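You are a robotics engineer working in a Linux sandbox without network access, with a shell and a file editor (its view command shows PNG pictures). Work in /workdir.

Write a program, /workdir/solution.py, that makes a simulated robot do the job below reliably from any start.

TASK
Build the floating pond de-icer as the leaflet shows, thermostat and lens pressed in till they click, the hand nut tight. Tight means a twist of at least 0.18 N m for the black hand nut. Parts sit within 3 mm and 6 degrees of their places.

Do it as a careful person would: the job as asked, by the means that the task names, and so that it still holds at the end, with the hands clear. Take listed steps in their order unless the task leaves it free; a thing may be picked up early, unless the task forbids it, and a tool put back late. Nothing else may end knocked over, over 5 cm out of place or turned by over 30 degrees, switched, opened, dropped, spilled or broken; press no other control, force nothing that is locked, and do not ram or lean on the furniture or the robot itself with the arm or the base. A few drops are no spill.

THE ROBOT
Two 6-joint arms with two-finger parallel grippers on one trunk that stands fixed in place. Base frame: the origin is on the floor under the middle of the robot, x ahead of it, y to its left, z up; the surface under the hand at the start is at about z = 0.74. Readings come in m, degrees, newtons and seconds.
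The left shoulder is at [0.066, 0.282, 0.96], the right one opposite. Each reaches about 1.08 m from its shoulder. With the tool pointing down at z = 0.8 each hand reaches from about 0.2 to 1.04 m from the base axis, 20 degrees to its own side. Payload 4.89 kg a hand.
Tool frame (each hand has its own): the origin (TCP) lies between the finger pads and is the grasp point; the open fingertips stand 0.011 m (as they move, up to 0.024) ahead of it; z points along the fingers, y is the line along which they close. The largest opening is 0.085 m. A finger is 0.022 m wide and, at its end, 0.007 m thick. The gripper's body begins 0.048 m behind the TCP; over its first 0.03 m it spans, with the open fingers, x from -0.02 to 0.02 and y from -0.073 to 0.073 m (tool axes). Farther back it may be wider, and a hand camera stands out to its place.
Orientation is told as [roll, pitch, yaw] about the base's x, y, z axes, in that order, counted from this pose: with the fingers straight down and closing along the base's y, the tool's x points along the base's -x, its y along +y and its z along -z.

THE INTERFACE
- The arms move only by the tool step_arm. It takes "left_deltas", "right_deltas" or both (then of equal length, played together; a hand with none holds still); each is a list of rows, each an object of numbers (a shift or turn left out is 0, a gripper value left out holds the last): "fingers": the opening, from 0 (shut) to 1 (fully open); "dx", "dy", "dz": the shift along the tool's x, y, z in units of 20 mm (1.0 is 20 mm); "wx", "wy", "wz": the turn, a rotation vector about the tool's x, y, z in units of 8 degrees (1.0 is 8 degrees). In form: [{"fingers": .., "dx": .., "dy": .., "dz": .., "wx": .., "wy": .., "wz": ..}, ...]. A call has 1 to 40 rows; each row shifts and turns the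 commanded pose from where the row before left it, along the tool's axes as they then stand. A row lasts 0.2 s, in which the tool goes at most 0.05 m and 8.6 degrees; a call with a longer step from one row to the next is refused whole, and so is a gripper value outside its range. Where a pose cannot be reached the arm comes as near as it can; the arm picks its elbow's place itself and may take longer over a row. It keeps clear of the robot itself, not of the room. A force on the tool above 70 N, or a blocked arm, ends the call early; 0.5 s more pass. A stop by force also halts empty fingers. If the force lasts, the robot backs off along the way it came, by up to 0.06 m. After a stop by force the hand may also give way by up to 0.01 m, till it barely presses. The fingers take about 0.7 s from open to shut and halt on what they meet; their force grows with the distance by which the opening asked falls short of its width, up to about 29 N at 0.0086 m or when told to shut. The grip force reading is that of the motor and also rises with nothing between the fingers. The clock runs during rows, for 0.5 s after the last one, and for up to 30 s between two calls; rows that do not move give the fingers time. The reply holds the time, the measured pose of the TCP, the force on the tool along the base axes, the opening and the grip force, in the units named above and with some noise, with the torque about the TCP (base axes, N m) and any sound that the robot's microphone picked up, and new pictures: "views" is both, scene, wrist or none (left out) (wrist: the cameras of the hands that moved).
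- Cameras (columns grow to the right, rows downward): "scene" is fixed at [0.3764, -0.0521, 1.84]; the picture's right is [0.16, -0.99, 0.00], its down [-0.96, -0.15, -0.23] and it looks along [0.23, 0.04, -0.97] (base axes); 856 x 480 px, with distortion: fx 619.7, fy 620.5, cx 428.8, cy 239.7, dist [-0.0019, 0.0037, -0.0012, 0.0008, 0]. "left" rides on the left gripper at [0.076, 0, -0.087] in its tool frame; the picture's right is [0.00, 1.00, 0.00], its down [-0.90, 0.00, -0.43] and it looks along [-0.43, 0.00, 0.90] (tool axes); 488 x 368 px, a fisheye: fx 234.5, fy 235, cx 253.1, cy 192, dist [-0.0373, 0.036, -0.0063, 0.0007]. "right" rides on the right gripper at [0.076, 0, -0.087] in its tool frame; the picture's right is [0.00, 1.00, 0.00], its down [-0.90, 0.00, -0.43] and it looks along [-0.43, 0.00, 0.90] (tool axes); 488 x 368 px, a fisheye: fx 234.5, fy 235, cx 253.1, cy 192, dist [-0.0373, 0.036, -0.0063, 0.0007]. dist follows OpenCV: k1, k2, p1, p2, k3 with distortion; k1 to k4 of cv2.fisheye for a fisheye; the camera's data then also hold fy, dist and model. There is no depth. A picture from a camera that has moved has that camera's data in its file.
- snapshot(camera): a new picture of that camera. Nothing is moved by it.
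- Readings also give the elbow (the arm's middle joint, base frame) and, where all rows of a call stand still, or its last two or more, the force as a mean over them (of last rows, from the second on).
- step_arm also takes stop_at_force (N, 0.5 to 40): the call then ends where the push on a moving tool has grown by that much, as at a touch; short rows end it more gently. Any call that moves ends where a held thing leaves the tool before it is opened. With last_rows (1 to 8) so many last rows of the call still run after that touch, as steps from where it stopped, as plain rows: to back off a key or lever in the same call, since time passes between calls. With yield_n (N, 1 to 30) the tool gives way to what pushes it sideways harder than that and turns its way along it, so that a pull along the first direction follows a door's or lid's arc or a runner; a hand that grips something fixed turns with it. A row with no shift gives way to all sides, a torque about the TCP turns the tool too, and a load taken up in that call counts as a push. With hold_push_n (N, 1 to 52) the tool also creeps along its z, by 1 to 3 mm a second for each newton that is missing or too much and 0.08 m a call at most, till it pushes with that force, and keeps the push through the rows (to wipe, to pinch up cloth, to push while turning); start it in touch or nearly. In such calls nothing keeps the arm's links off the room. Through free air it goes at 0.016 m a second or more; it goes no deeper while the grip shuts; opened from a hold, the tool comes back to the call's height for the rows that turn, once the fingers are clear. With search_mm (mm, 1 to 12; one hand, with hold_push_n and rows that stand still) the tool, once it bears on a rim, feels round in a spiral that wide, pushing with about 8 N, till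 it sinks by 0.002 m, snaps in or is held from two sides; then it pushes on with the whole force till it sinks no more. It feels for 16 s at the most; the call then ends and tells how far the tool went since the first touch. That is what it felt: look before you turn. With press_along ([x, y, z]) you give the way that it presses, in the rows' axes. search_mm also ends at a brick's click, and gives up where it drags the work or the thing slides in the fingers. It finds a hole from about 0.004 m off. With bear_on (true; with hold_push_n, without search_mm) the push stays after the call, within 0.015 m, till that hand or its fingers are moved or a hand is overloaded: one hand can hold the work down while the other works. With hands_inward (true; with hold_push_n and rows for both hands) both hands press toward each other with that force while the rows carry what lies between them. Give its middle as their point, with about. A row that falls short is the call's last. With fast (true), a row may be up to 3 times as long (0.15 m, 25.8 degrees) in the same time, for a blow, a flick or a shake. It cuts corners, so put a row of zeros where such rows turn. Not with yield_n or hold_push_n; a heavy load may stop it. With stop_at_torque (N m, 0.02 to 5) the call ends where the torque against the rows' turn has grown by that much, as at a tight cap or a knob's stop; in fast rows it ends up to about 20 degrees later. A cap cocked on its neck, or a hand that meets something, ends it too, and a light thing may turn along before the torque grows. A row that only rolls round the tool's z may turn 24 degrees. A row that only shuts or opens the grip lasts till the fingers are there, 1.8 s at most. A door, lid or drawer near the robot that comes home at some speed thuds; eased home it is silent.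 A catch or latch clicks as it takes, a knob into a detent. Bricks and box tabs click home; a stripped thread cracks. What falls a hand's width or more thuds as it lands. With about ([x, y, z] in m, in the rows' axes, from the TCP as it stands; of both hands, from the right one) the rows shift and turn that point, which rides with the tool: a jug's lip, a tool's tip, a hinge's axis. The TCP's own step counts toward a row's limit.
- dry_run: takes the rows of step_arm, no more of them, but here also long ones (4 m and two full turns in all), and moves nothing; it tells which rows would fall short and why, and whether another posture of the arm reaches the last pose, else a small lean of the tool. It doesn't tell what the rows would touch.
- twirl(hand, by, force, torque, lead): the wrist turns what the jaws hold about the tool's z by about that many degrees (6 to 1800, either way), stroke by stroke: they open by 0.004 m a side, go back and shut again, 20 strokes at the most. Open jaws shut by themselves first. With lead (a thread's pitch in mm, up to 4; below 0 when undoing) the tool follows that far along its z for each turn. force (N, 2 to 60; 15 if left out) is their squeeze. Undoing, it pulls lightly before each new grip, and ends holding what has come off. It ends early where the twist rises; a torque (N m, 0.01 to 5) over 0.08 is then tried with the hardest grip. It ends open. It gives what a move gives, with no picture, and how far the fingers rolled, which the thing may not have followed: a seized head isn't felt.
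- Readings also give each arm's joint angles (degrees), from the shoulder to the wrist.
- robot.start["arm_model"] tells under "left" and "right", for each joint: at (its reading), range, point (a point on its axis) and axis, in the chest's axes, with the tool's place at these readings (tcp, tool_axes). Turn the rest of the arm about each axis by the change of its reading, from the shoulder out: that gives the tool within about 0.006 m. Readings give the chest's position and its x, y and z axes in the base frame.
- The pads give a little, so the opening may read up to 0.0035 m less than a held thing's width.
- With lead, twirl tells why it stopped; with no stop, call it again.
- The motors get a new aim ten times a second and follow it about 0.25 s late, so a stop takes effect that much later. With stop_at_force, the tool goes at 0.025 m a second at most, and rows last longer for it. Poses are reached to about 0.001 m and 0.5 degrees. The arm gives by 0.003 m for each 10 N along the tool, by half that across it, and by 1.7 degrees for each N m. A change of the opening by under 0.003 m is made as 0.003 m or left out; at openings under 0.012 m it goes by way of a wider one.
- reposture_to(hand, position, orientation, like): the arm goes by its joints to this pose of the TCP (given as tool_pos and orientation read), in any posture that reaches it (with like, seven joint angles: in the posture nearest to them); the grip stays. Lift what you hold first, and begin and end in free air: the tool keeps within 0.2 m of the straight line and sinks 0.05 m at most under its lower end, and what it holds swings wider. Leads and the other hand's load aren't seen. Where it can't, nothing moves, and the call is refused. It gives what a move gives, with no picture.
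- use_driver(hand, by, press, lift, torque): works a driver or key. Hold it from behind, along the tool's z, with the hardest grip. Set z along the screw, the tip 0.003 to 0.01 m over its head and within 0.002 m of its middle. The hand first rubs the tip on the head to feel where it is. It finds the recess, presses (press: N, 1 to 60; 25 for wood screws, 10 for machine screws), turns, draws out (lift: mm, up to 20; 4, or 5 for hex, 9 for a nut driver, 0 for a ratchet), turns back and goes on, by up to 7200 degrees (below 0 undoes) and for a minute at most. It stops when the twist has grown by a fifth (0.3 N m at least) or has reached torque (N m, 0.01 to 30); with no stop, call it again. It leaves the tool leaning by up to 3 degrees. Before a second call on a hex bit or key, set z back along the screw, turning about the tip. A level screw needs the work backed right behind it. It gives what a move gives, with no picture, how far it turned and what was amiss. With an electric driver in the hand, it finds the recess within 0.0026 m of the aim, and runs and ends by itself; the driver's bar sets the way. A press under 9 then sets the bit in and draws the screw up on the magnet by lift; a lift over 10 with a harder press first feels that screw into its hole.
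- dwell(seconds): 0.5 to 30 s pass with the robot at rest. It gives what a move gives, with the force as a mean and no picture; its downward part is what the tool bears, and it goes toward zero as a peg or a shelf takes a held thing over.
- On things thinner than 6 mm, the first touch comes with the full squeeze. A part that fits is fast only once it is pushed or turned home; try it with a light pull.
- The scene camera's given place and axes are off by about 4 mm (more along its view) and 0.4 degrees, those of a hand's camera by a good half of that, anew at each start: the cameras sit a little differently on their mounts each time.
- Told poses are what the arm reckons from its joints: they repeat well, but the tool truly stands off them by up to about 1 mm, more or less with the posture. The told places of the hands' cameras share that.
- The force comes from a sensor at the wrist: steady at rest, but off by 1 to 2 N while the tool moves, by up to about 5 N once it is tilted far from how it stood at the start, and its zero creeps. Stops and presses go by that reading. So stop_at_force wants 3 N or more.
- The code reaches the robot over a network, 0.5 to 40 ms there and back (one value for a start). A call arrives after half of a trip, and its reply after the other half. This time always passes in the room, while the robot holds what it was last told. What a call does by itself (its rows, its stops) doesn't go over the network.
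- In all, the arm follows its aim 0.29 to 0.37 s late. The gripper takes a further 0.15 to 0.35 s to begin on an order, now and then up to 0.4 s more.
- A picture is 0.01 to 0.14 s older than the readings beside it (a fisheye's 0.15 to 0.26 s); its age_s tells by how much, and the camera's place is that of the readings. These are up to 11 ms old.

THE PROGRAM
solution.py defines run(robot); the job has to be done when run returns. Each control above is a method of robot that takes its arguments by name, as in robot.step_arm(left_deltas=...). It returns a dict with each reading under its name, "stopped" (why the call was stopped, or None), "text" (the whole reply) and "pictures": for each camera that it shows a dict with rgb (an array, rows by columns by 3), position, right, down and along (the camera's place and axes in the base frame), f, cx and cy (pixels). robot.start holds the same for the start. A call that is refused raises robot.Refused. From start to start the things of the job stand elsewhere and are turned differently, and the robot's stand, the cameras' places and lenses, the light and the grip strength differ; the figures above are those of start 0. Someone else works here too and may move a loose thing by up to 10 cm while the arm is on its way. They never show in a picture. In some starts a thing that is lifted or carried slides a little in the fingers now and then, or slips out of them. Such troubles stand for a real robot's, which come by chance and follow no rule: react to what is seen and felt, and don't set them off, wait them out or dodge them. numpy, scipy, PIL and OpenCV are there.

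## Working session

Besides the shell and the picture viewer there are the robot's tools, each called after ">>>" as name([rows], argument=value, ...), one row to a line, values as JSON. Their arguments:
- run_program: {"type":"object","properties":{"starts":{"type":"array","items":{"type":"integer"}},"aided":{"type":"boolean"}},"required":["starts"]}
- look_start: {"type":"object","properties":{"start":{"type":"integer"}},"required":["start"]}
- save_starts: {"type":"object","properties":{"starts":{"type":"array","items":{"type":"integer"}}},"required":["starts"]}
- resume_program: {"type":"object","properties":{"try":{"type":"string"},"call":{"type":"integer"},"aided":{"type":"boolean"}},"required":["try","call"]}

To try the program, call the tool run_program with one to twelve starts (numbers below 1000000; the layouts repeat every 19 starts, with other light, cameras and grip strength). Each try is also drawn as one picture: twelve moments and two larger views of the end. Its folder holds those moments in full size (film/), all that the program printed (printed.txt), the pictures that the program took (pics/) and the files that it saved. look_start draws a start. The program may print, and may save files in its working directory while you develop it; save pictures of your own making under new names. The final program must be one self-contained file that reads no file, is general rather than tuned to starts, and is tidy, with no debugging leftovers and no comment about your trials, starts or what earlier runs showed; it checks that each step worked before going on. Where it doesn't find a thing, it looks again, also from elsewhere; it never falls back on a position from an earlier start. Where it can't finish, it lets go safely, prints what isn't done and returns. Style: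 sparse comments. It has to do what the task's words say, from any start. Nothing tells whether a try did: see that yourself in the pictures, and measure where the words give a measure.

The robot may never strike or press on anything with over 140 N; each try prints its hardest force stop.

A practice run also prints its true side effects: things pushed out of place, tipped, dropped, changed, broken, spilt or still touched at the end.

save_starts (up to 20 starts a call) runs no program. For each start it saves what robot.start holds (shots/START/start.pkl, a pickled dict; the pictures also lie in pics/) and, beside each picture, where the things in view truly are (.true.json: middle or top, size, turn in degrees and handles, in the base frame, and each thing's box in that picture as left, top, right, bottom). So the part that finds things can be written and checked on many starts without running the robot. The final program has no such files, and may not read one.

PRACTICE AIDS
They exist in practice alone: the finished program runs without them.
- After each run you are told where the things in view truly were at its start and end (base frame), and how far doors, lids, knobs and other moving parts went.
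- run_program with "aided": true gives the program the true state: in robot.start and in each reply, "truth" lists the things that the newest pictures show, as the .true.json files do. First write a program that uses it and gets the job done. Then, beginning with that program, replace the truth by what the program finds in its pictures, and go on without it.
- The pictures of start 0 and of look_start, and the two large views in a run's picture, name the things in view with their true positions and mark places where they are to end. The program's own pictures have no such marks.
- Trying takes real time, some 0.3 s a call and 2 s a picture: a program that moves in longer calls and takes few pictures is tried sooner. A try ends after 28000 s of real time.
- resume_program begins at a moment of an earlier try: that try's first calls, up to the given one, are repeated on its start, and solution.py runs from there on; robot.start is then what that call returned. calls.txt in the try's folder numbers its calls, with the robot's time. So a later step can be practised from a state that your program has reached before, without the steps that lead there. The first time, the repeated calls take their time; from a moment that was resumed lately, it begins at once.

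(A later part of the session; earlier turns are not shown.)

```bash
cd /workdir; ls -la . src dev; wc -l src/*.py; cat src/a_geom.py src/b_shapes.py
```

```text
.:
total 64
drwxr-xr-x  8 agent agent  4096 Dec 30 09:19 .
drwxr-xr-x 22 root  root   4096 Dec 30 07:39 ..
drwxr-xr-x  2 agent agent  4096 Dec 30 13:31 dev
drwxr-xr-x  2 agent agent  4096 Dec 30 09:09 pics
drwxr-xr-x 30 agent agent  4096 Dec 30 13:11 runs
drwxr-xr-x 21 agent agent  4096 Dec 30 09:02 shots
-rw-r--r--  1 agent agent 30341 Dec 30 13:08 solution.py
drwxr-xr-x  2 agent agent  4096 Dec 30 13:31 src
drwxr-xr-x  3 agent agent  4096 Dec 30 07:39 start0

dev:
total 72
drwxr-xr-x 2 agent agent 4096 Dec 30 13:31 .
drwxr-xr-x 8 agent agent 4096 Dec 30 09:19 ..
-rw-r--r-- 1 agent agent 2221 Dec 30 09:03 base.py
-rw-r--r-- 1 agent agent  293 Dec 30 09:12 c10.pkl
-rw-r--r-- 1 agent agent 3007 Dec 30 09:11 calib0.py
-rw-r--r-- 1 agent agent 2224 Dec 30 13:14 colstat.py
-rw-r--r-- 1 agent agent 8071 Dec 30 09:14 dims.py
-rw-r--r-- 1 agent agent  910 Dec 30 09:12 hough.py
-rw-r--r-- 1 agent agent 1765 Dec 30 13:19 show.py
-rw-r--r-- 1 agent agent 2952 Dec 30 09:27 start10.py
-rw-r--r-- 1 agent agent  733 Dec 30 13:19 sv.py
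-rw-r--r-- 1 agent agent 1162 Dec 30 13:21 t_find.py
-rw-r--r-- 1 agent agent  532 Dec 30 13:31 t_plug.py
-rw-r--r-- 1 agent agent 1339 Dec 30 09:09 vis.py
-rw-r--r-- 1 agent agent 6248 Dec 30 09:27 x1.py
-rw-r--r-- 1 agent agent  517 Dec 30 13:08 x2.py

src:
total 56
drwxr-xr-x 2 agent agent  4096 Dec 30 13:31 .
drwxr-xr-x 8 agent agent  4096 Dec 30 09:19 ..
-rw-r--r-- 1 agent agent  1976 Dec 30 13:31 a_geom.py
-rw-r--r-- 1 agent agent  8310 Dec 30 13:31 b_shapes.py
-rw-r--r-- 1 agent agent 10979 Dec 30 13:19 c_view.py
-rw-r--r-- 1 agent agent  9128 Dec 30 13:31 d_find.py
-rw-r--r-- 1 agent agent  6376 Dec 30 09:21 e_arm.py
   87 src/a_geom.py
  194 src/b_shapes.py
  219 src/c_view.py
  177 src/d_find.py
  131 src/e_arm.py
  808 total
"""Builds the floating pond de-icer: element, thermostat, float, cover, hand nut, lens."""
import functools
import itertools
import math
from typing import NamedTuple

import cv2
import numpy as np
from scipy.spatial.transform import Rotation

MM = 0.001
TABLE = 0.74
FLIP = np.diag([-1.0, 1.0, -1.0, 1.0])


class Unfinished(Exception):
    """The job cannot go on."""


class Setback(Exception):
    """One attempt at a step failed; the step may be tried again."""


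# ---------------------------------------------------------------- poses

def shift(x=0.0, y=0.0, z=0.0):
    pose = np.eye(4)
    pose[:3, 3] = x, y, z
    return pose


def turn(axis, degrees):
    pose = np.eye(4)
    pose[:3, :3] = Rotation.from_euler(axis, degrees, degrees=True).as_matrix()
    return pose


def nudge(step):
    """Pose from a shift and a rotation vector."""
    pose = shift(*step[:3])
    pose[:3, :3] = Rotation.from_rotvec(step[3:]).as_matrix()
    return pose


def step_of(pose):
    return np.r_[pose[:3, 3], Rotation.from_matrix(pose[:3, :3]).as_rotvec()]


def raised(pose, height):
    return shift(z=height) @ pose


def inv(pose):
    return np.linalg.inv(pose)


def apply(pose, points):
    return np.asarray(points) @ pose[:3, :3].T + pose[:3, 3]


def placed(x, y, height=0.0, yaw=0.0):
    return shift(x, y, TABLE + height) @ turn('z', yaw)


def heading(vector):
    return math.degrees(math.atan2(vector[1], vector[0]))


def wrap(degrees, period=360.0):
    return (degrees + period / 2) % period - period / 2


def angle_between(a, b):
    return math.degrees(math.atan2(np.linalg.norm(np.cross(a, b)), np.dot(a, b)))


def apart(a, b):
    """Level distance between two poses."""
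    return float(np.linalg.norm(a[:2, 3] - b[:2, 3]))


def tip_reach(opening):
    """How far the fingertips stand ahead of the TCP."""
    return float(np.interp(opening / MM, [0, 16, 34, 46, 60, 73, 85],
                           [24, 24.5, 23.5, 21.9, 19, 15.4, 11])) * MM


# ---------------------------------------------------------------- shapes (given in mm)

class Shape:
    """Rings and boxes that hide things, with the edges that a camera sees on them."""

    SPACING = 2.0

    def __init__(self):
        self.rings, self.boxes, self.walls, self.tyres = [], [], [], []
        self.points, self.tangents = np.zeros((0, 3)), np.zeros((0, 3))

    def ring(self, inner, outer, z0, z1, x=0.0):
        self.rings.append(np.array([x, inner, outer, z0, z1]) * MM)
        return self

    def box(self, low, high):
        self.boxes.append((np.minimum(low, high) * MM, np.maximum(low, high) * MM))
        return self

    def curve(self, points):
        points = np.asarray(points, float) * MM
        steps = np.diff(points, axis=0)
        self.points = np.vstack([self.points, points[:-1] + steps / 2])
        self.tangents = np.vstack([self.tangents, steps / np.linalg.norm(steps, axis=1)[:, None]])
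        return self

    def circle(self, radius, z, x=0.0, lobes=0.0):
        count = int(np.clip(2 * np.pi * radius / 1.5, 24, 110))
        a = np.linspace(0, 2 * np.pi, count + 1)
        r = radius / math.cos(np.pi / count) + lobes * np.cos(8 * a)
        return self.curve(np.stack([x + r * np.cos(a), r * np.sin(a), np.full_like(a, z)], 1))

    def line(self, start, end):
        count = max(2, int(math.dist(start, end) / self.SPACING))
        return self.curve(np.linspace(start, end, count + 1))

    def wall(self, radius, z0, z1, x=0.0):
        """A round wall, seen as two lines."""
        self.walls.append(np.array([x, radius, z0, z1]) * MM)
        return self

    def tyre(self, inner, outer, z0, z1, corner):
        """A ring with rounded corners, seen as two outlines."""
        self.tyres.append(np.array([inner, outer, z0, z1, corner]) * MM)
        return self

    def edges(self, eye):
        points, tangents = [self.points], [self.tangents]
        for x, radius, z0, z1 in self.walls:
            towards = math.atan2(eye[1], eye[0] - x)
            spread = math.acos(min(1.0, radius / max(math.hypot(eye[0] - x, eye[1]), 1e-9)))
            z = np.arange(z0 + 0.75 * MM, z1, 1.5 * MM)
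            for a in (towards - spread, towards + spread):
                points.append(np.stack(np.broadcast_arrays(
                    x + radius * math.cos(a), radius * math.sin(a), z), 1))
                tangents.append(np.tile([0.0, 0.0, 1.0], (len(z), 1)))
        a = np.linspace(0, 2 * np.pi, 100, endpoint=False)
        radial = np.stack([np.cos(a), np.sin(a), 0 * a], 1)
        for inner, outer, z0, z1, corner in self.tyres:
            for side, centre in ((1, outer - corner), (-1, inner + corner)):
                rim = radial * centre + [0, 0, (z0 + z1) / 2]
                for _ in range(3):
                    sight = eye - rim
                    normal = side * np.stack([sight[:, 2], -(sight * radial).sum(1)])
                    normal /= np.linalg.norm(normal, axis=0)
                    rim = radial * (centre + corner * normal[0])[:, None]
                    rim[:, 2] = np.where(normal[1] > 0, z1 - corner, z0 + corner) + corner * normal[1]
                points.append(rim)
                tangents.append(np.cross([0, 0, 1], radial))
        return np.vstack(points), np.vstack(tangents)

    def contains(self, points, margin=0.0):
        x, y, z = np.moveaxis(points, -1, 0)
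        inside = np.zeros(x.shape, bool)
        for cx, inner, outer, z0, z1 in self.rings:
            r = np.hypot(x - cx, y)
            inside |= ((r < outer + margin) & (z > z0 - margin) & (z < z1 + margin)
                       & (r > inner - margin if inner else True))
        for low, high in self.boxes:
            inside |= ((points > low - margin) & (points < high + margin)).all(-1)
        for inner, outer, z0, z1, corner in self.tyres:
            r = np.hypot(x, y)
            inside |= np.hypot(r - np.clip(r, inner + corner, outer - corner),
                               z - np.clip(z, z0 + corner, z1 - corner)) < corner + margin
        return inside

    def cloud(self):
        """Points over the surface of the rings and boxes."""
        def steps(low, high):
            return np.linspace(low, high, 2 + int((high - low) / 0.011))

        points = []
        for low, high in self.boxes:
            block = np.array(list(itertools.product(*map(steps, low, high))))
            points += list(block[((block == low) | (block == high)).any(1)])
        for x, inner, outer, z0, z1 in self.rings:
            points += [(x + r * math.cos(s / r), r * math.sin(s / r), z) for z in (z0, z1)
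                       for r in steps(inner + 1e-4, outer) for s in steps(0, 2 * np.pi * r)]
        return np.array(points)


def guard_shape():
    s = Shape().ring(65.5, 73, 0, 36).ring(0, 5, 0, 101).ring(0, 15, 0, 10)
    s.box((13.5, -14.3, 0), (43, 14.3, 11))
    s.circle(73, 36).circle(65.5, 36).circle(73, 0).circle(15, 10).wall(5, 20, 88)
    s.line((13.5, -14, 11), (13.5, 14, 11)).line((43, -11, 11), (43, 11, 11))
    for side in (1, -1):
        s.box((20, side * 11.5, 0), (43, side * 14.3, 18))
        s.line((20, side * 14.3, 18), (43, side * 14.3, 18))
        for a in (45, 135, 225, 315):
            s.line(*apply(turn('z', a), [(20, side * 3.5, 3), (57, side * 3.5, 3)]))
    return s


def element_shape():
    s = Shape().ring(5.4, 14, 0, 22.5).ring(8.6, 11.6, 0, 16, -31).ring(0, 8.5, 0, 69, 32.5)
    s.ring(48, 55, 0, 6).box((12, -11, 0), (54, 11, 15)).box((-40, -6, 0), (-10, 6, 8))
    s.circle(14, 22.5).circle(5.2, 22.5).circle(11.6, 16, -31).circle(8.9, 16, -31)
    s.circle(8.5, 68.5, 32.5).circle(8.5, 15, 32.5).wall(8.5, 15, 68, 32.5)
    s.line((15, 11, 15), (54, 11, 15)).line((15, -11, 15), (54, -11, 15))
    return s.line((54, -11, 15), (54, 11, 15))


def cover_shape():
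    s = Shape().ring(0, 58, 0, 4).ring(5.5, 17, 0, 17).ring(8.4, 11.4, 0, 11, -35)
    s.circle(58, 4).circle(58, 0).circle(17, 17).circle(5.5, 17).circle(9.7, 4, 33)
    return s.circle(11.4, 11, -35).circle(8.3, 11, -35)


def nut_shape():
    s = Shape().ring(3.5, 15.5, 7, 19).ring(3.5, 10, 0, 7)
    return s.circle(16.2, 19, lobes=0.7).circle(16.2, 7, lobes=0.7).circle(3.5, 19)


def gripper_shape(opening):
    s = Shape().box((-22, -75, -150), (22, 75, -45))
    half, tip = opening / MM / 2, tip_reach(opening) / MM
    for side in (1, -1):
        s.box((-12, side * (half - 0.5), tip + 1), (12, side * (half + 9), tip - 40))
        s.box((-15, side * (half + 4), tip - 18), (15, side * (half + 17), tip - 45))
        s.box((-21, side * (half - 3), tip - 38), (21, side * (half + 34), -50))
    return s


@functools.lru_cache
def hand_cloud(opening_mm):
    """Gripper, camera and wrist."""
    hand = gripper_shape(opening_mm * MM).box((20, -25, -125), (108, 25, -78))
    return hand.box((-48, -48, -300), (48, 48, -125)).cloud()


class Plug:
    """A small round part with a coloured body; the profiles list (radius, z) about its middle."""

    def __init__(self, paint, body, metal=()):
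        self.paint = paint
        self.length = 2 * body[-1][1] * MM
        angles = np.linspace(0, 2 * np.pi, 32, endpoint=False)
        self.sections = [np.array([(r * math.cos(a), r * math.sin(a), z) for r, z in profile for a in angles]) * MM
                         for profile in (body, metal) if profile]


PLUGS = {
    'thermostat': Plug('red', [(8, -2.5), (8, 11.5), (7, 12.5)], [(8, -12.5), (8, -2.5)]),
    'lens': Plug('amber', [(8, -11), (8, 8), (6.5, 11)]),
}

SHAPES = {
    'guard': guard_shape(),
    'element': element_shape(),
    'thermostat': Shape().ring(0, 8, -12.5, 12.5),
    'float': Shape().tyre(42, 88, 0, 38, 15),
    'cover': cover_shape(),
    'nut': nut_shape(),
    'lens': Shape().ring(0, 8, -11, 11),
}

# the room that a thing takes, however it is turned
BULKS = {
    'float': Shape().ring(0, 88, 0, 38),
    'guard': Shape().ring(0, 73, 0, 36).ring(0, 6, 0, 101),
    'cover': Shape().ring(0, 58, 0, 4).ring(0, 46, 0, 17),
    'element': Shape().ring(0, 55, 0, 22).ring(0, 42, 0, 70),
    'nut': Shape().ring(0, 17, 0, 19),
    'thermostat': Shape().ring(0, 15, -15, 15),
    'lens': Shape().ring(0, 14, -14, 14),
}
LEAFLET, LEAFLET_LEAN = Shape().box((0, -212, 0), (200, 212, 308)), 29


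def radius_of(name):
    return BULKS[name].rings[0][2]
```

```bash
cd /workdir; cat src/c_view.py src/d_find.py
```

```text
# ---------------------------------------------------------------- pictures and edge fitting

def ramp(values, zero, one):
    return np.clip((values - zero) / (one - zero), 0, 1)


def grid(centre, half, step, height):
    """Level grid of points; x runs down the rows."""
    steps = np.arange(-round(half / step), round(half / step) + 1) * step
    return np.stack(np.broadcast_arrays(centre[0] + steps[:, None], centre[1] + steps, TABLE + height), -1)


class View:
    """A hand camera's picture, with the camera's pose and the gripper in front of it."""

    def __init__(self, picture, correction, gripper, wood=None):
        self.rgb = np.ascontiguousarray(picture['rgb'][..., :3])
        self.focal = np.array([picture['f'], picture['fy']])
        self.centre = np.array([picture['cx'], picture['cy']])
        self.dist = picture['dist']
        u, _, vt = np.linalg.svd(np.stack([picture[k] for k in ('right', 'down', 'along')], 1))
        self.told = shift(*picture['position'])
        self.told[:3, :3] = u @ vt
        self.correction, self.gripper, self.wood = correction, gripper, wood
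        root = np.sqrt(self.rgb.astype(np.float32))
        grey = root.mean(2, keepdims=True)
        self.tone = (2 * root - grey) * np.float32(12 / np.percentile(grey, 70))

    @property
    def pose(self):
        return self.told @ nudge(self.correction)

    def project(self, points):
        x, y, z = np.moveaxis(apply(inv(self.pose), points), -1, 0)
        r = np.hypot(x, y) + 1e-12
        t = np.arctan2(r, z)
        gain = t * np.polyval([*self.dist[3::-1], 1.0], t * t) / r
        return np.stack([x * gain, y * gain], -1) * self.focal + self.centre

    def in_frame(self, pixels):
        height, width = self.rgb.shape[:2]
        return (((pixels > 3) & (pixels < (width - 4, height - 4))).all(-1)
                & (np.linalg.norm(pixels - self.centre, axis=-1) < 1.02 * self.focal[0]))

    def sees(self, points, bodies=()):
        sight = self.pose[:3, 3] - points
        sight /= np.linalg.norm(sight, axis=1)[:, None]
        depths = np.r_[1:10:1.0, 10:40:2.0, 40:200:4.0] * MM
        rays = points[:, None] + sight[:, None] * depths[:, None]
        seen = self.in_frame(self.project(points))
        for shape, pose in [self.gripper, *bodies]:
            seen &= ~shape.contains(apply(inv(pose), rays), -0.25 * MM).any(1)
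        return seen

    def sample(self, image, pixels, order=cv2.INTER_LINEAR):
        pixels = pixels.astype(np.float32)
        return cv2.remap(image, pixels[..., 0], pixels[..., 1], order)

    def unhidden(self):
        """1 where the picture shows something other than the gripper."""
        rows, columns = np.indices(self.rgb.shape[:2])
        mask = self.in_frame(np.stack([columns, rows], -1)).astype(np.uint8)
        shape, pose = self.gripper
        for low, high in shape.boxes:
            points = np.array(list(itertools.product(*np.linspace(low, high, 6).T)))
            pixels = self.project(apply(pose, points)).round().astype(np.int32)
            cv2.fillConvexPoly(mask, cv2.convexHull(pixels), 0)
        return mask.astype(np.float32)

    def hues(self):
        """Log of red over green, of green over blue, and of the brightness."""
        rgb = cv2.GaussianBlur(self.rgb.astype(np.float32), (0, 0), 0.6) + 8
        return np.log(np.dstack([rgb[..., :2] / rgb[..., 1:], rgb.mean(2)]))

    def wood_hue(self):
        """The hue of the table top, which fills most of what lies below the camera."""
        points = grid(self.pose[:2, 3] + (0.1, 0), 0.2, 0.01, 0)
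        pixels = self.project(points)
        return np.median(self.sample(self.hues, pixels)[self.sample(self.unhidden, pixels) > 0.9], 0)[:2]

    def paints(self):
        """0..1 for each pixel and kind of surface, judged against the wood."""
        a, b, level = np.moveaxis(self.hues - np.float32([*self.wood, 0]), -1, 0)
        wood = ramp(np.hypot(a, b), 0.12, 0.06)
        lit = (wood > 0.5) & (self.unhidden > 0)
        level = level - (np.median(level[lit]) if lit.sum() > 2000 else np.percentile(level, 80))
        teal, warm = ramp(-a, 0.2, 0.35), ramp(a + b, 0.15, 0.4)
        grey = ramp(-a - b, 0.07, 0.18) * (1 - teal)
        return {'wood': wood * ramp(level, -0.7, -0.45), 'teal': teal, 'grey': grey,
                'dark': grey * ramp(-level, 0.15, 0.35), 'light': grey * ramp(level, -0.2, 0.05),
                'red': ramp(a - b, 0.15, 0.35) * ramp(a, 0.05, 0.15) * ramp(b, 0.2, 0.1),
                'amber': warm * ramp(b - a, -0.1, 0.03), 'orange': warm * ramp(np.abs(a - b - 0.08), 0.3, 0.15)}

    def tensor(self):
        gy, gx = np.gradient(cv2.GaussianBlur(self.tone, (0, 0), 0.7), axis=(0, 1))
        return np.stack([(gx * gx).sum(2), (gx * gy).sum(2), (gy * gy).sum(2)], -1)

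    def edge_strength(self, pixels, normals):
        """0..1: how clearly an edge with that normal runs through these pixels."""
        xx, xy, yy = np.moveaxis(self.sample(self.tensor, pixels), -1, 0)
        nx, ny = normals[..., 0], normals[..., 1]
        across = np.maximum(nx * nx * xx + 2 * nx * ny * xy + ny * ny * yy, 0)
        clear = np.maximum(across - 3 * (xx + yy - across), 0)
        return np.sqrt(clear / (clear + 1.0))

    def nearest_edges(self, pixels, normals, reach):
        """Distance along each normal to the likeliest edge, and its contrast."""
        t = np.arange(-reach - 1, reach + 1.01, 0.5)
        line = pixels[:, None] + normals[:, None] * t[:, None]
        side = (normals[:, ::-1] * (-1, 1))[:, None]
        profile = sum(self.sample(self.tone, line + k * side, cv2.INTER_CUBIC) for k in (-1, 0, 1)) / 3
        slope = np.linalg.norm(profile[:, 2:] - profile[:, :-2], axis=2)
        left, mid, right, t = slope[:, :-2], slope[:, 1:-1], slope[:, 2:], t[2:-2]
        merit = mid * ((mid >= left) & (mid > right)) * np.exp(-0.85 * (t / reach) ** 2)
        best = (np.arange(len(pixels)), merit.argmax(1))
        bend = np.minimum(left[best] - 2 * mid[best] + right[best], -1e-6)
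        between = np.clip(0.25 * (left[best] - right[best]) / bend, -0.5, 0.5)
        return t[best[1]] + between, mid[best] * (merit[best] > 0)


class Trace:
    """The visible edge points of a shape in one view."""

    def __init__(self, view, shape, pose, bodies):
        points, tangents = shape.edges(apply(inv(pose), view.pose[:3, 3]))
        seen = view.sees(apply(pose, points), [(shape, pose), *bodies])
        self.view, self.points, self.tangents = view, points[seen], tangents[seen]

    def project(self, pose):
        pixels = self.view.project(apply(pose, self.points))
        along = self.view.project(apply(pose, self.points + 1e-4 * self.tangents)) - pixels
        along /= np.linalg.norm(along, axis=1)[:, None] + 1e-12
        return pixels, along[:, ::-1] * (-1, 1)


def traces_of(views, shape, pose, bodies):
    traces = (Trace(view, shape, pose, bodies) for view in views)
    return [trace for trace in traces if len(trace.points) >= 10]


def search(views, shape, poses, bodies=()):
    """The pose among these whose edges the pictures show best, and its score."""
    poses = np.asarray(poses)
    scores, count = np.zeros(len(poses)), 0
    for trace in traces_of(views, shape, poses[len(poses) // 2], bodies):
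        keep = slice(None, None, 1 + len(trace.points) // 220)
        ends = (trace.points[keep], trace.points[keep] + 1e-4 * trace.tangents[keep])
        here, there = (trace.view.project(p @ poses[:, :3, :3].transpose(0, 2, 1) + poses[:, None, :3, 3])
                       for p in ends)
        along = (there - here) / (np.linalg.norm(there - here, axis=2, keepdims=True) + 1e-12)
        scores += trace.view.edge_strength(here, along[..., ::-1] * (-1, 1)).sum(1)
        count += here.shape[1]
    return poses[scores.argmax()], scores.max() / max(count, 1)


def poses_round(pose, frame, **spans):
    """Poses near this one; spans give (half range, step) in mm or degrees along the frame's axes."""
    axes = []
    for key in ('x', 'y', 'z', 'rx', 'ry', 'rz'):
        half, step = spans.get(key, (0, 1))
        count = int(round(half / step))
        axes.append(np.arange(-count, count + 1) * step * (MM if len(key) == 1 else np.pi / 180))
    steps = np.array(list(itertools.product(*axes)))
    moves = np.tile(np.eye(4), (len(steps), 1, 1))
    moves[:, :3, 3] = steps[:, :3]
    moves[:, :3, :3] = Rotation.from_rotvec(steps[:, 3:]).as_matrix()
    return frame @ moves @ inv(frame) @ pose


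def refine(views, shape, pose, frame, spread, bodies=(), calibrate=False, reaches=(2.5, 2, 1.5, 1.5)):
    """Fits a shape to the edges. Returns its pose and the share of its edges that were found.

    spread says how far (mm, degrees) it may move along the frame's axes. With calibrate,
    the correction that the views share is fitted too.
    """
    units = np.array([MM] * 3 + [np.pi / 180] * 3)
    prior = np.maximum(spread, 1e-4) * units
    local, state, match = inv(frame) @ pose, np.zeros(6), 0.0
    if calibrate:
        correction = views[0].correction
        prior = np.r_[prior, np.array([3, 3, 5, 0.3, 0.3, 0.3]) * units]
    for reach in reaches:
        offsets, contrasts, slopes = [], [], []
        for trace in traces_of(views, shape, pose, bodies):
            view = trace.view
            pixels, normals = trace.project(pose)
            offset, contrast = view.nearest_edges(pixels, normals, reach)
            world = apply(pose, trace.points)
            slope = np.stack([((view.project(world + 1e-5 * axis) - pixels) * normals).sum(1) / 1e-5
                              for axis in np.eye(3)], 1)
            blocks = []
            for sign, origin in [(1, frame @ shift(*state[:3]))] + [(-1, view.pose)] * calibrate:
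                blocks += [sign * slope @ origin[:3, :3],
                           sign * np.cross(world - origin[:3, 3], slope) @ origin[:3, :3]]
            offsets.append(offset)
            contrasts.append(contrast)
            slopes.append(np.hstack(blocks))
        if not offsets:
            return pose, 0.0
        offset, contrast, slope = np.concatenate(offsets), np.concatenate(contrasts), np.vstack(slopes)
        trust = np.clip((contrast - 0.3) / 1.5, 0, 1) / 0.8 ** 2
        known = np.r_[state, correction] if calibrate else state
        step = np.zeros(len(prior))
        for _ in range(5):
            weight = trust / (1 + ((offset - slope @ step) / (0.3 * reach)) ** 2)
            step = np.linalg.solve(slope.T @ (slope * weight[:, None]) + np.diag(prior ** -2.0),
                                   slope.T @ (weight * offset) - known / prior ** 2)
        state += step[:6]
        if calibrate:
            correction += step[6:]
        pose = frame @ nudge(state) @ local
        match = float(np.mean((np.abs(offset - slope @ step) < 0.7) & (contrast > 0.6)))
    return pose, match


# ---------------------------------------------------------------- finding things by colour

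def band(inner, outer):
    return lambda x, y: (np.hypot(x, y) >= inner) & (np.hypot(x, y) <= outer)


def strip(near, far, inner, outer):
    return lambda x, y: (x >= near) & (x <= far) & (np.abs(y) >= inner) & (np.abs(y) <= outer)


# paint, height and region (mm), and the share of the region that should have this paint
PATTERNS = {
    'leaflet': [('light', 5, strip(3, 12, 0, 205), 0.8), ('wood', 0, strip(-14, -5, 0, 205), 0.7),
                ('light', 5, strip(3, 12, 185, 205), 0.8), ('wood', 0, strip(-4, 12, 220, 240), 0.7),
                ('grey', 70, strip(20, 70, 0, 190), 0.6)],
    'float': [('dark', 32, band(52, 78), 0.85), ('wood', 10, band(0, 25), 0.5), ('wood', 20, band(98, 106), 0.6)],
    'guard': [('dark', 32, band(65, 73), 0.7), ('orange', 10, band(15, 42), 0.08), ('wood', 32, band(82, 90), 0.5)],
    'cover': [('teal', 5, band(0, 55), 0.7), ('wood', 5, band(64, 70), 0.6)],
    'element': [('grey', 5, band(48, 55), 0.65), ('grey', 20, band(0, 13), 0.7), ('wood', 5, band(61, 68), 0.7),
                ('light', 5, band(48, 55), 0.3), ('wood', 5, band(20, 42), 0.35)],
    'nut': [('dark', 15, band(0, 13), 0.75), ('wood', 10, band(25, 31), 0.7)],
    'thermostat': [('red', 10, band(0, 6), 0.5), ('wood', 10, band(22, 28), 0.6)],
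    'lens': [('amber', 10, band(0, 7), 0.6), ('wood', 10, band(20, 26), 0.6)],
}
FOUND = 0.7

# paint, its sign and places (mm) that tell how a part is turned
MARKS = {
    'guard': ('orange', 1, [(x, y, 11) for x in (22, 30, 38) for y in (-9, 0, 9)]),
    'element': ('dark', 1, [(32.5, 0, z) for z in range(20, 70, 6)]),
    'cover': ('teal', -1, [(x, y, 3) for x in (29, 33, 37) for y in (-4, 0, 4)]),
}


class Chart:
    """The table from above, merged from some views."""

    CELL = 3 * MM

    def __init__(self, views, centre, half):
        self.views = views
        self.points = grid(centre, half, self.CELL, 0)
        self.sights = {}

    def layer(self, paint, height):
        """The paint at that height, times how well each cell is seen; and the latter."""
        if height not in self.sights:
            points = raised(np.eye(4), height * MM)[:3, 3] + self.points
            self.sights[height] = []
            for view in self.views:
                sight = view.pose[:3, 3] - points
                pixels = view.project(points).astype(np.float32)
                weight = view.sample(view.unhidden, pixels) * (sight[..., 2] / (sight ** 2).sum(2)) ** 2
                self.sights[height].append((view, pixels, weight.astype(np.float32)))
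        total = sum(weight for _, _, weight in self.sights[height])
        merged = sum(view.sample(view.paints[paint], pixels) * weight for view, pixels, weight in self.sights[height])
        return merged / np.maximum(total, 0.3), np.minimum(total / 0.3, 1)

    def distance(self, pose):
        return np.linalg.norm(self.points[..., :2] - pose[:2, 3], axis=2)

    def find(self, name, allowed=True, yaws=(0,)):
        """The likeliest pose of a thing among the allowed cells, or None."""
        best, best_score = None, FOUND
        reach = 0.25 if name == 'leaflet' else 0.11
        layers = [self.layer(paint, height) for paint, height, _, _ in PATTERNS[name]]
        for yaw in yaws:
            x, y, _ = np.moveaxis(apply(turn('z', -yaw), grid((0, 0), reach, self.CELL, 0)) / MM, -1, 0)
            score = allowed
            for images, (_, _, region, share) in zip(layers, PATTERNS[name]):
                kernel = np.float32(region(x, y) / region(x, y).sum())
                have, shown = (cv2.filter2D(image, -1, kernel, borderType=cv2.BORDER_CONSTANT) for image in images)
                ratio = have / np.maximum(shown, 0.5) / share
                score = score * np.minimum(ratio, 0.85 + 0.15 * ratio)
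            cell = np.unravel_index(score.argmax(), score.shape)
            if score[cell] > best_score:
                best, best_score = placed(*self.points[cell][:2], 0, yaw), score[cell]
        return best

    def table_corner(self, leaflet):
        """The x of the table's near edge and the y of its right edge."""
        wood, seen = self.layer('wood', 0)
        xs, ys = self.points[:, 0, 0], self.points[0, :, 1]
        rows, columns = xs < leaflet[0, 3] - 0.03, np.abs(ys) < 0.4
        near = xs[np.cumsum(wood[rows][:, columns].mean(1) - 0.8).argmin()]
        rows &= xs > near
        return near, ys[np.cumsum(wood[rows][:, ys < 0].mean(0) - 0.7).argmin()]


def fit_level(view, name, pose, bodies=(), span=4, twist=0):
    """Fits a level part that lies within span (mm) and twist (degrees) of this pose."""
    frame = shift(*pose[:3, 3])
    step = 1 if span < 5 else 2
    near = poses_round(pose, frame, x=(span, step), y=(span, step), rz=(twist, 2.5))
    pose, _ = search([view], SHAPES[name], near, bodies)
    return refine([view], SHAPES[name], pose, frame, [3, 3, 0, 0, 0, 4 * bool(twist)], bodies)


def fit_turned(view, name, pose, bodies=()):
    """Fits a level part that may be turned any way."""
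    if name not in MARKS:
        return fit_level(view, name, pose, bodies, 8, 22.5 if name == 'nut' else 0)
    paint, sign, marks = MARKS[name]
    frame, rated = shift(*pose[:3, 3]), []
    for yaw in range(0, 360, 15):
        near = poses_round(frame @ turn('z', yaw), frame, x=(8, 2), y=(8, 2), rz=(5, 5))
        pose, score = search([view], SHAPES[name], near, bodies)
        pixels = view.project(apply(pose, np.array([marks]) * MM))
        rated.append((score + 0.2 * sign * view.sample(view.paints[paint], pixels).mean(), pose))
    return fit_level(view, name, max(rated, key=lambda entry: entry[0])[1], bodies, 2, 5)


def lying(pose):
    return abs(pose[2, 2]) < 0.5


def plug_on_table(name, x, y, yaw, pitch):
    """Pitch 0 stands upright, 90 lies with its top towards the yaw, 180 stands on its top."""
    return placed(x, y, 8 * MM if pitch == 90 else PLUGS[name].length / 2, yaw) @ turn('y', pitch)


class Outline:
    """Rates poses of a plug by how its outline covers its colour in a view."""

    CELLS, SIDE = 260, 0.052

    def __init__(self, view, name, pose, with_metal=False):
        self.view, self.plug = view, PLUGS[name]
        self.step = view.focal[0] * self.SIDE / self.CELLS / np.linalg.norm(view.pose[:3, 3] - pose[:3, 3])
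        self.corner = view.project(pose[:3, 3]) - self.step * self.CELLS / 2
        pixels = self.corner + self.step * np.indices((self.CELLS, self.CELLS)).transpose(2, 1, 0)
        area = view.sample(view.unhidden, pixels) * np.float32(self.SIDE / self.CELLS / MM) ** 2
        colour = view.sample(view.paints[self.plug.paint], pixels)
        self.gains = [(2 * colour - 1) * area, (view.sample(view.paints['grey'], pixels) - 0.3) * area * with_metal]
        self.full = max(float(np.maximum(self.gains[0], 0).sum()), 100.0)

    def rate(self, pose, scale=1.0):
        """Covered area less stray area, in square mm."""
        sections = list(enumerate(self.plug.sections))
        if apply(inv(pose), self.view.pose[:3, 3])[2] > 0:
            sections.reverse()
        labels = np.full((self.CELLS, self.CELLS), 255, np.uint8)
        for label, points in sections:
            cells = (self.view.project(apply(pose, points * scale)) - self.corner) / self.step
            cv2.fillConvexPoly(labels, cv2.convexHull(np.int32(np.round(cells * 16))), label, shift=4)
        return sum(float(self.gains[label][labels == label].sum()) for label, _ in sections)

    def climb(self, pose, frame, steps, rounds=4):
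        """Improves the pose by halving steps (mm, degrees) along the frame's axes; returns it and its rating."""
        moves = np.diag(np.r_[np.multiply(steps[:3], MM), np.radians(steps[3:]), 0.03])
        local = inv(frame) @ pose
        state, best = np.r_[np.zeros(6), 1.0], self.rate(pose)
        for halving in range(rounds):
            for move in list(moves[moves.any(1)] / 2 ** halving) * 2:
                for sign in (1, -1):
                    while abs((trial := state + sign * move)[6] - 1) < 0.1:
                        rating = self.rate(frame @ nudge(trial[:6]) @ local, trial[6])
                        if rating <= best:
                            break
                        state, best = trial, rating
        return frame @ nudge(state[:6]) @ local, best


def fit_plug(view, name, pose):
    """Tells how a plug rests on the table. Returns its pose, the fit's quality and its lead over the reverse."""
    outline = Outline(view, name, pose, with_metal=True)

    def settle(start, step, rounds):
        twist = 2 * step if lying(start) else 0
        return outline.climb(start, shift(*start[:3, 3]), [step, step, 0, 0, 0, twist], rounds)

    ways = [(yaw, 90) for yaw in range(0, 360, 30)] + [(0, 0), (0, 180)]
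    pose, _ = max((settle(plug_on_table(name, *pose[:2, 3], *way), 3, 2) for way in ways), key=lambda fit: fit[1])
    fits = sorted((settle(pose @ turn('y', flip), 1, 4) for flip in (0, 180)), key=lambda fit: -fit[1])
    return fits[0][0], fits[0][1] / outline.full, fits[0][1] - fits[1][1]
```

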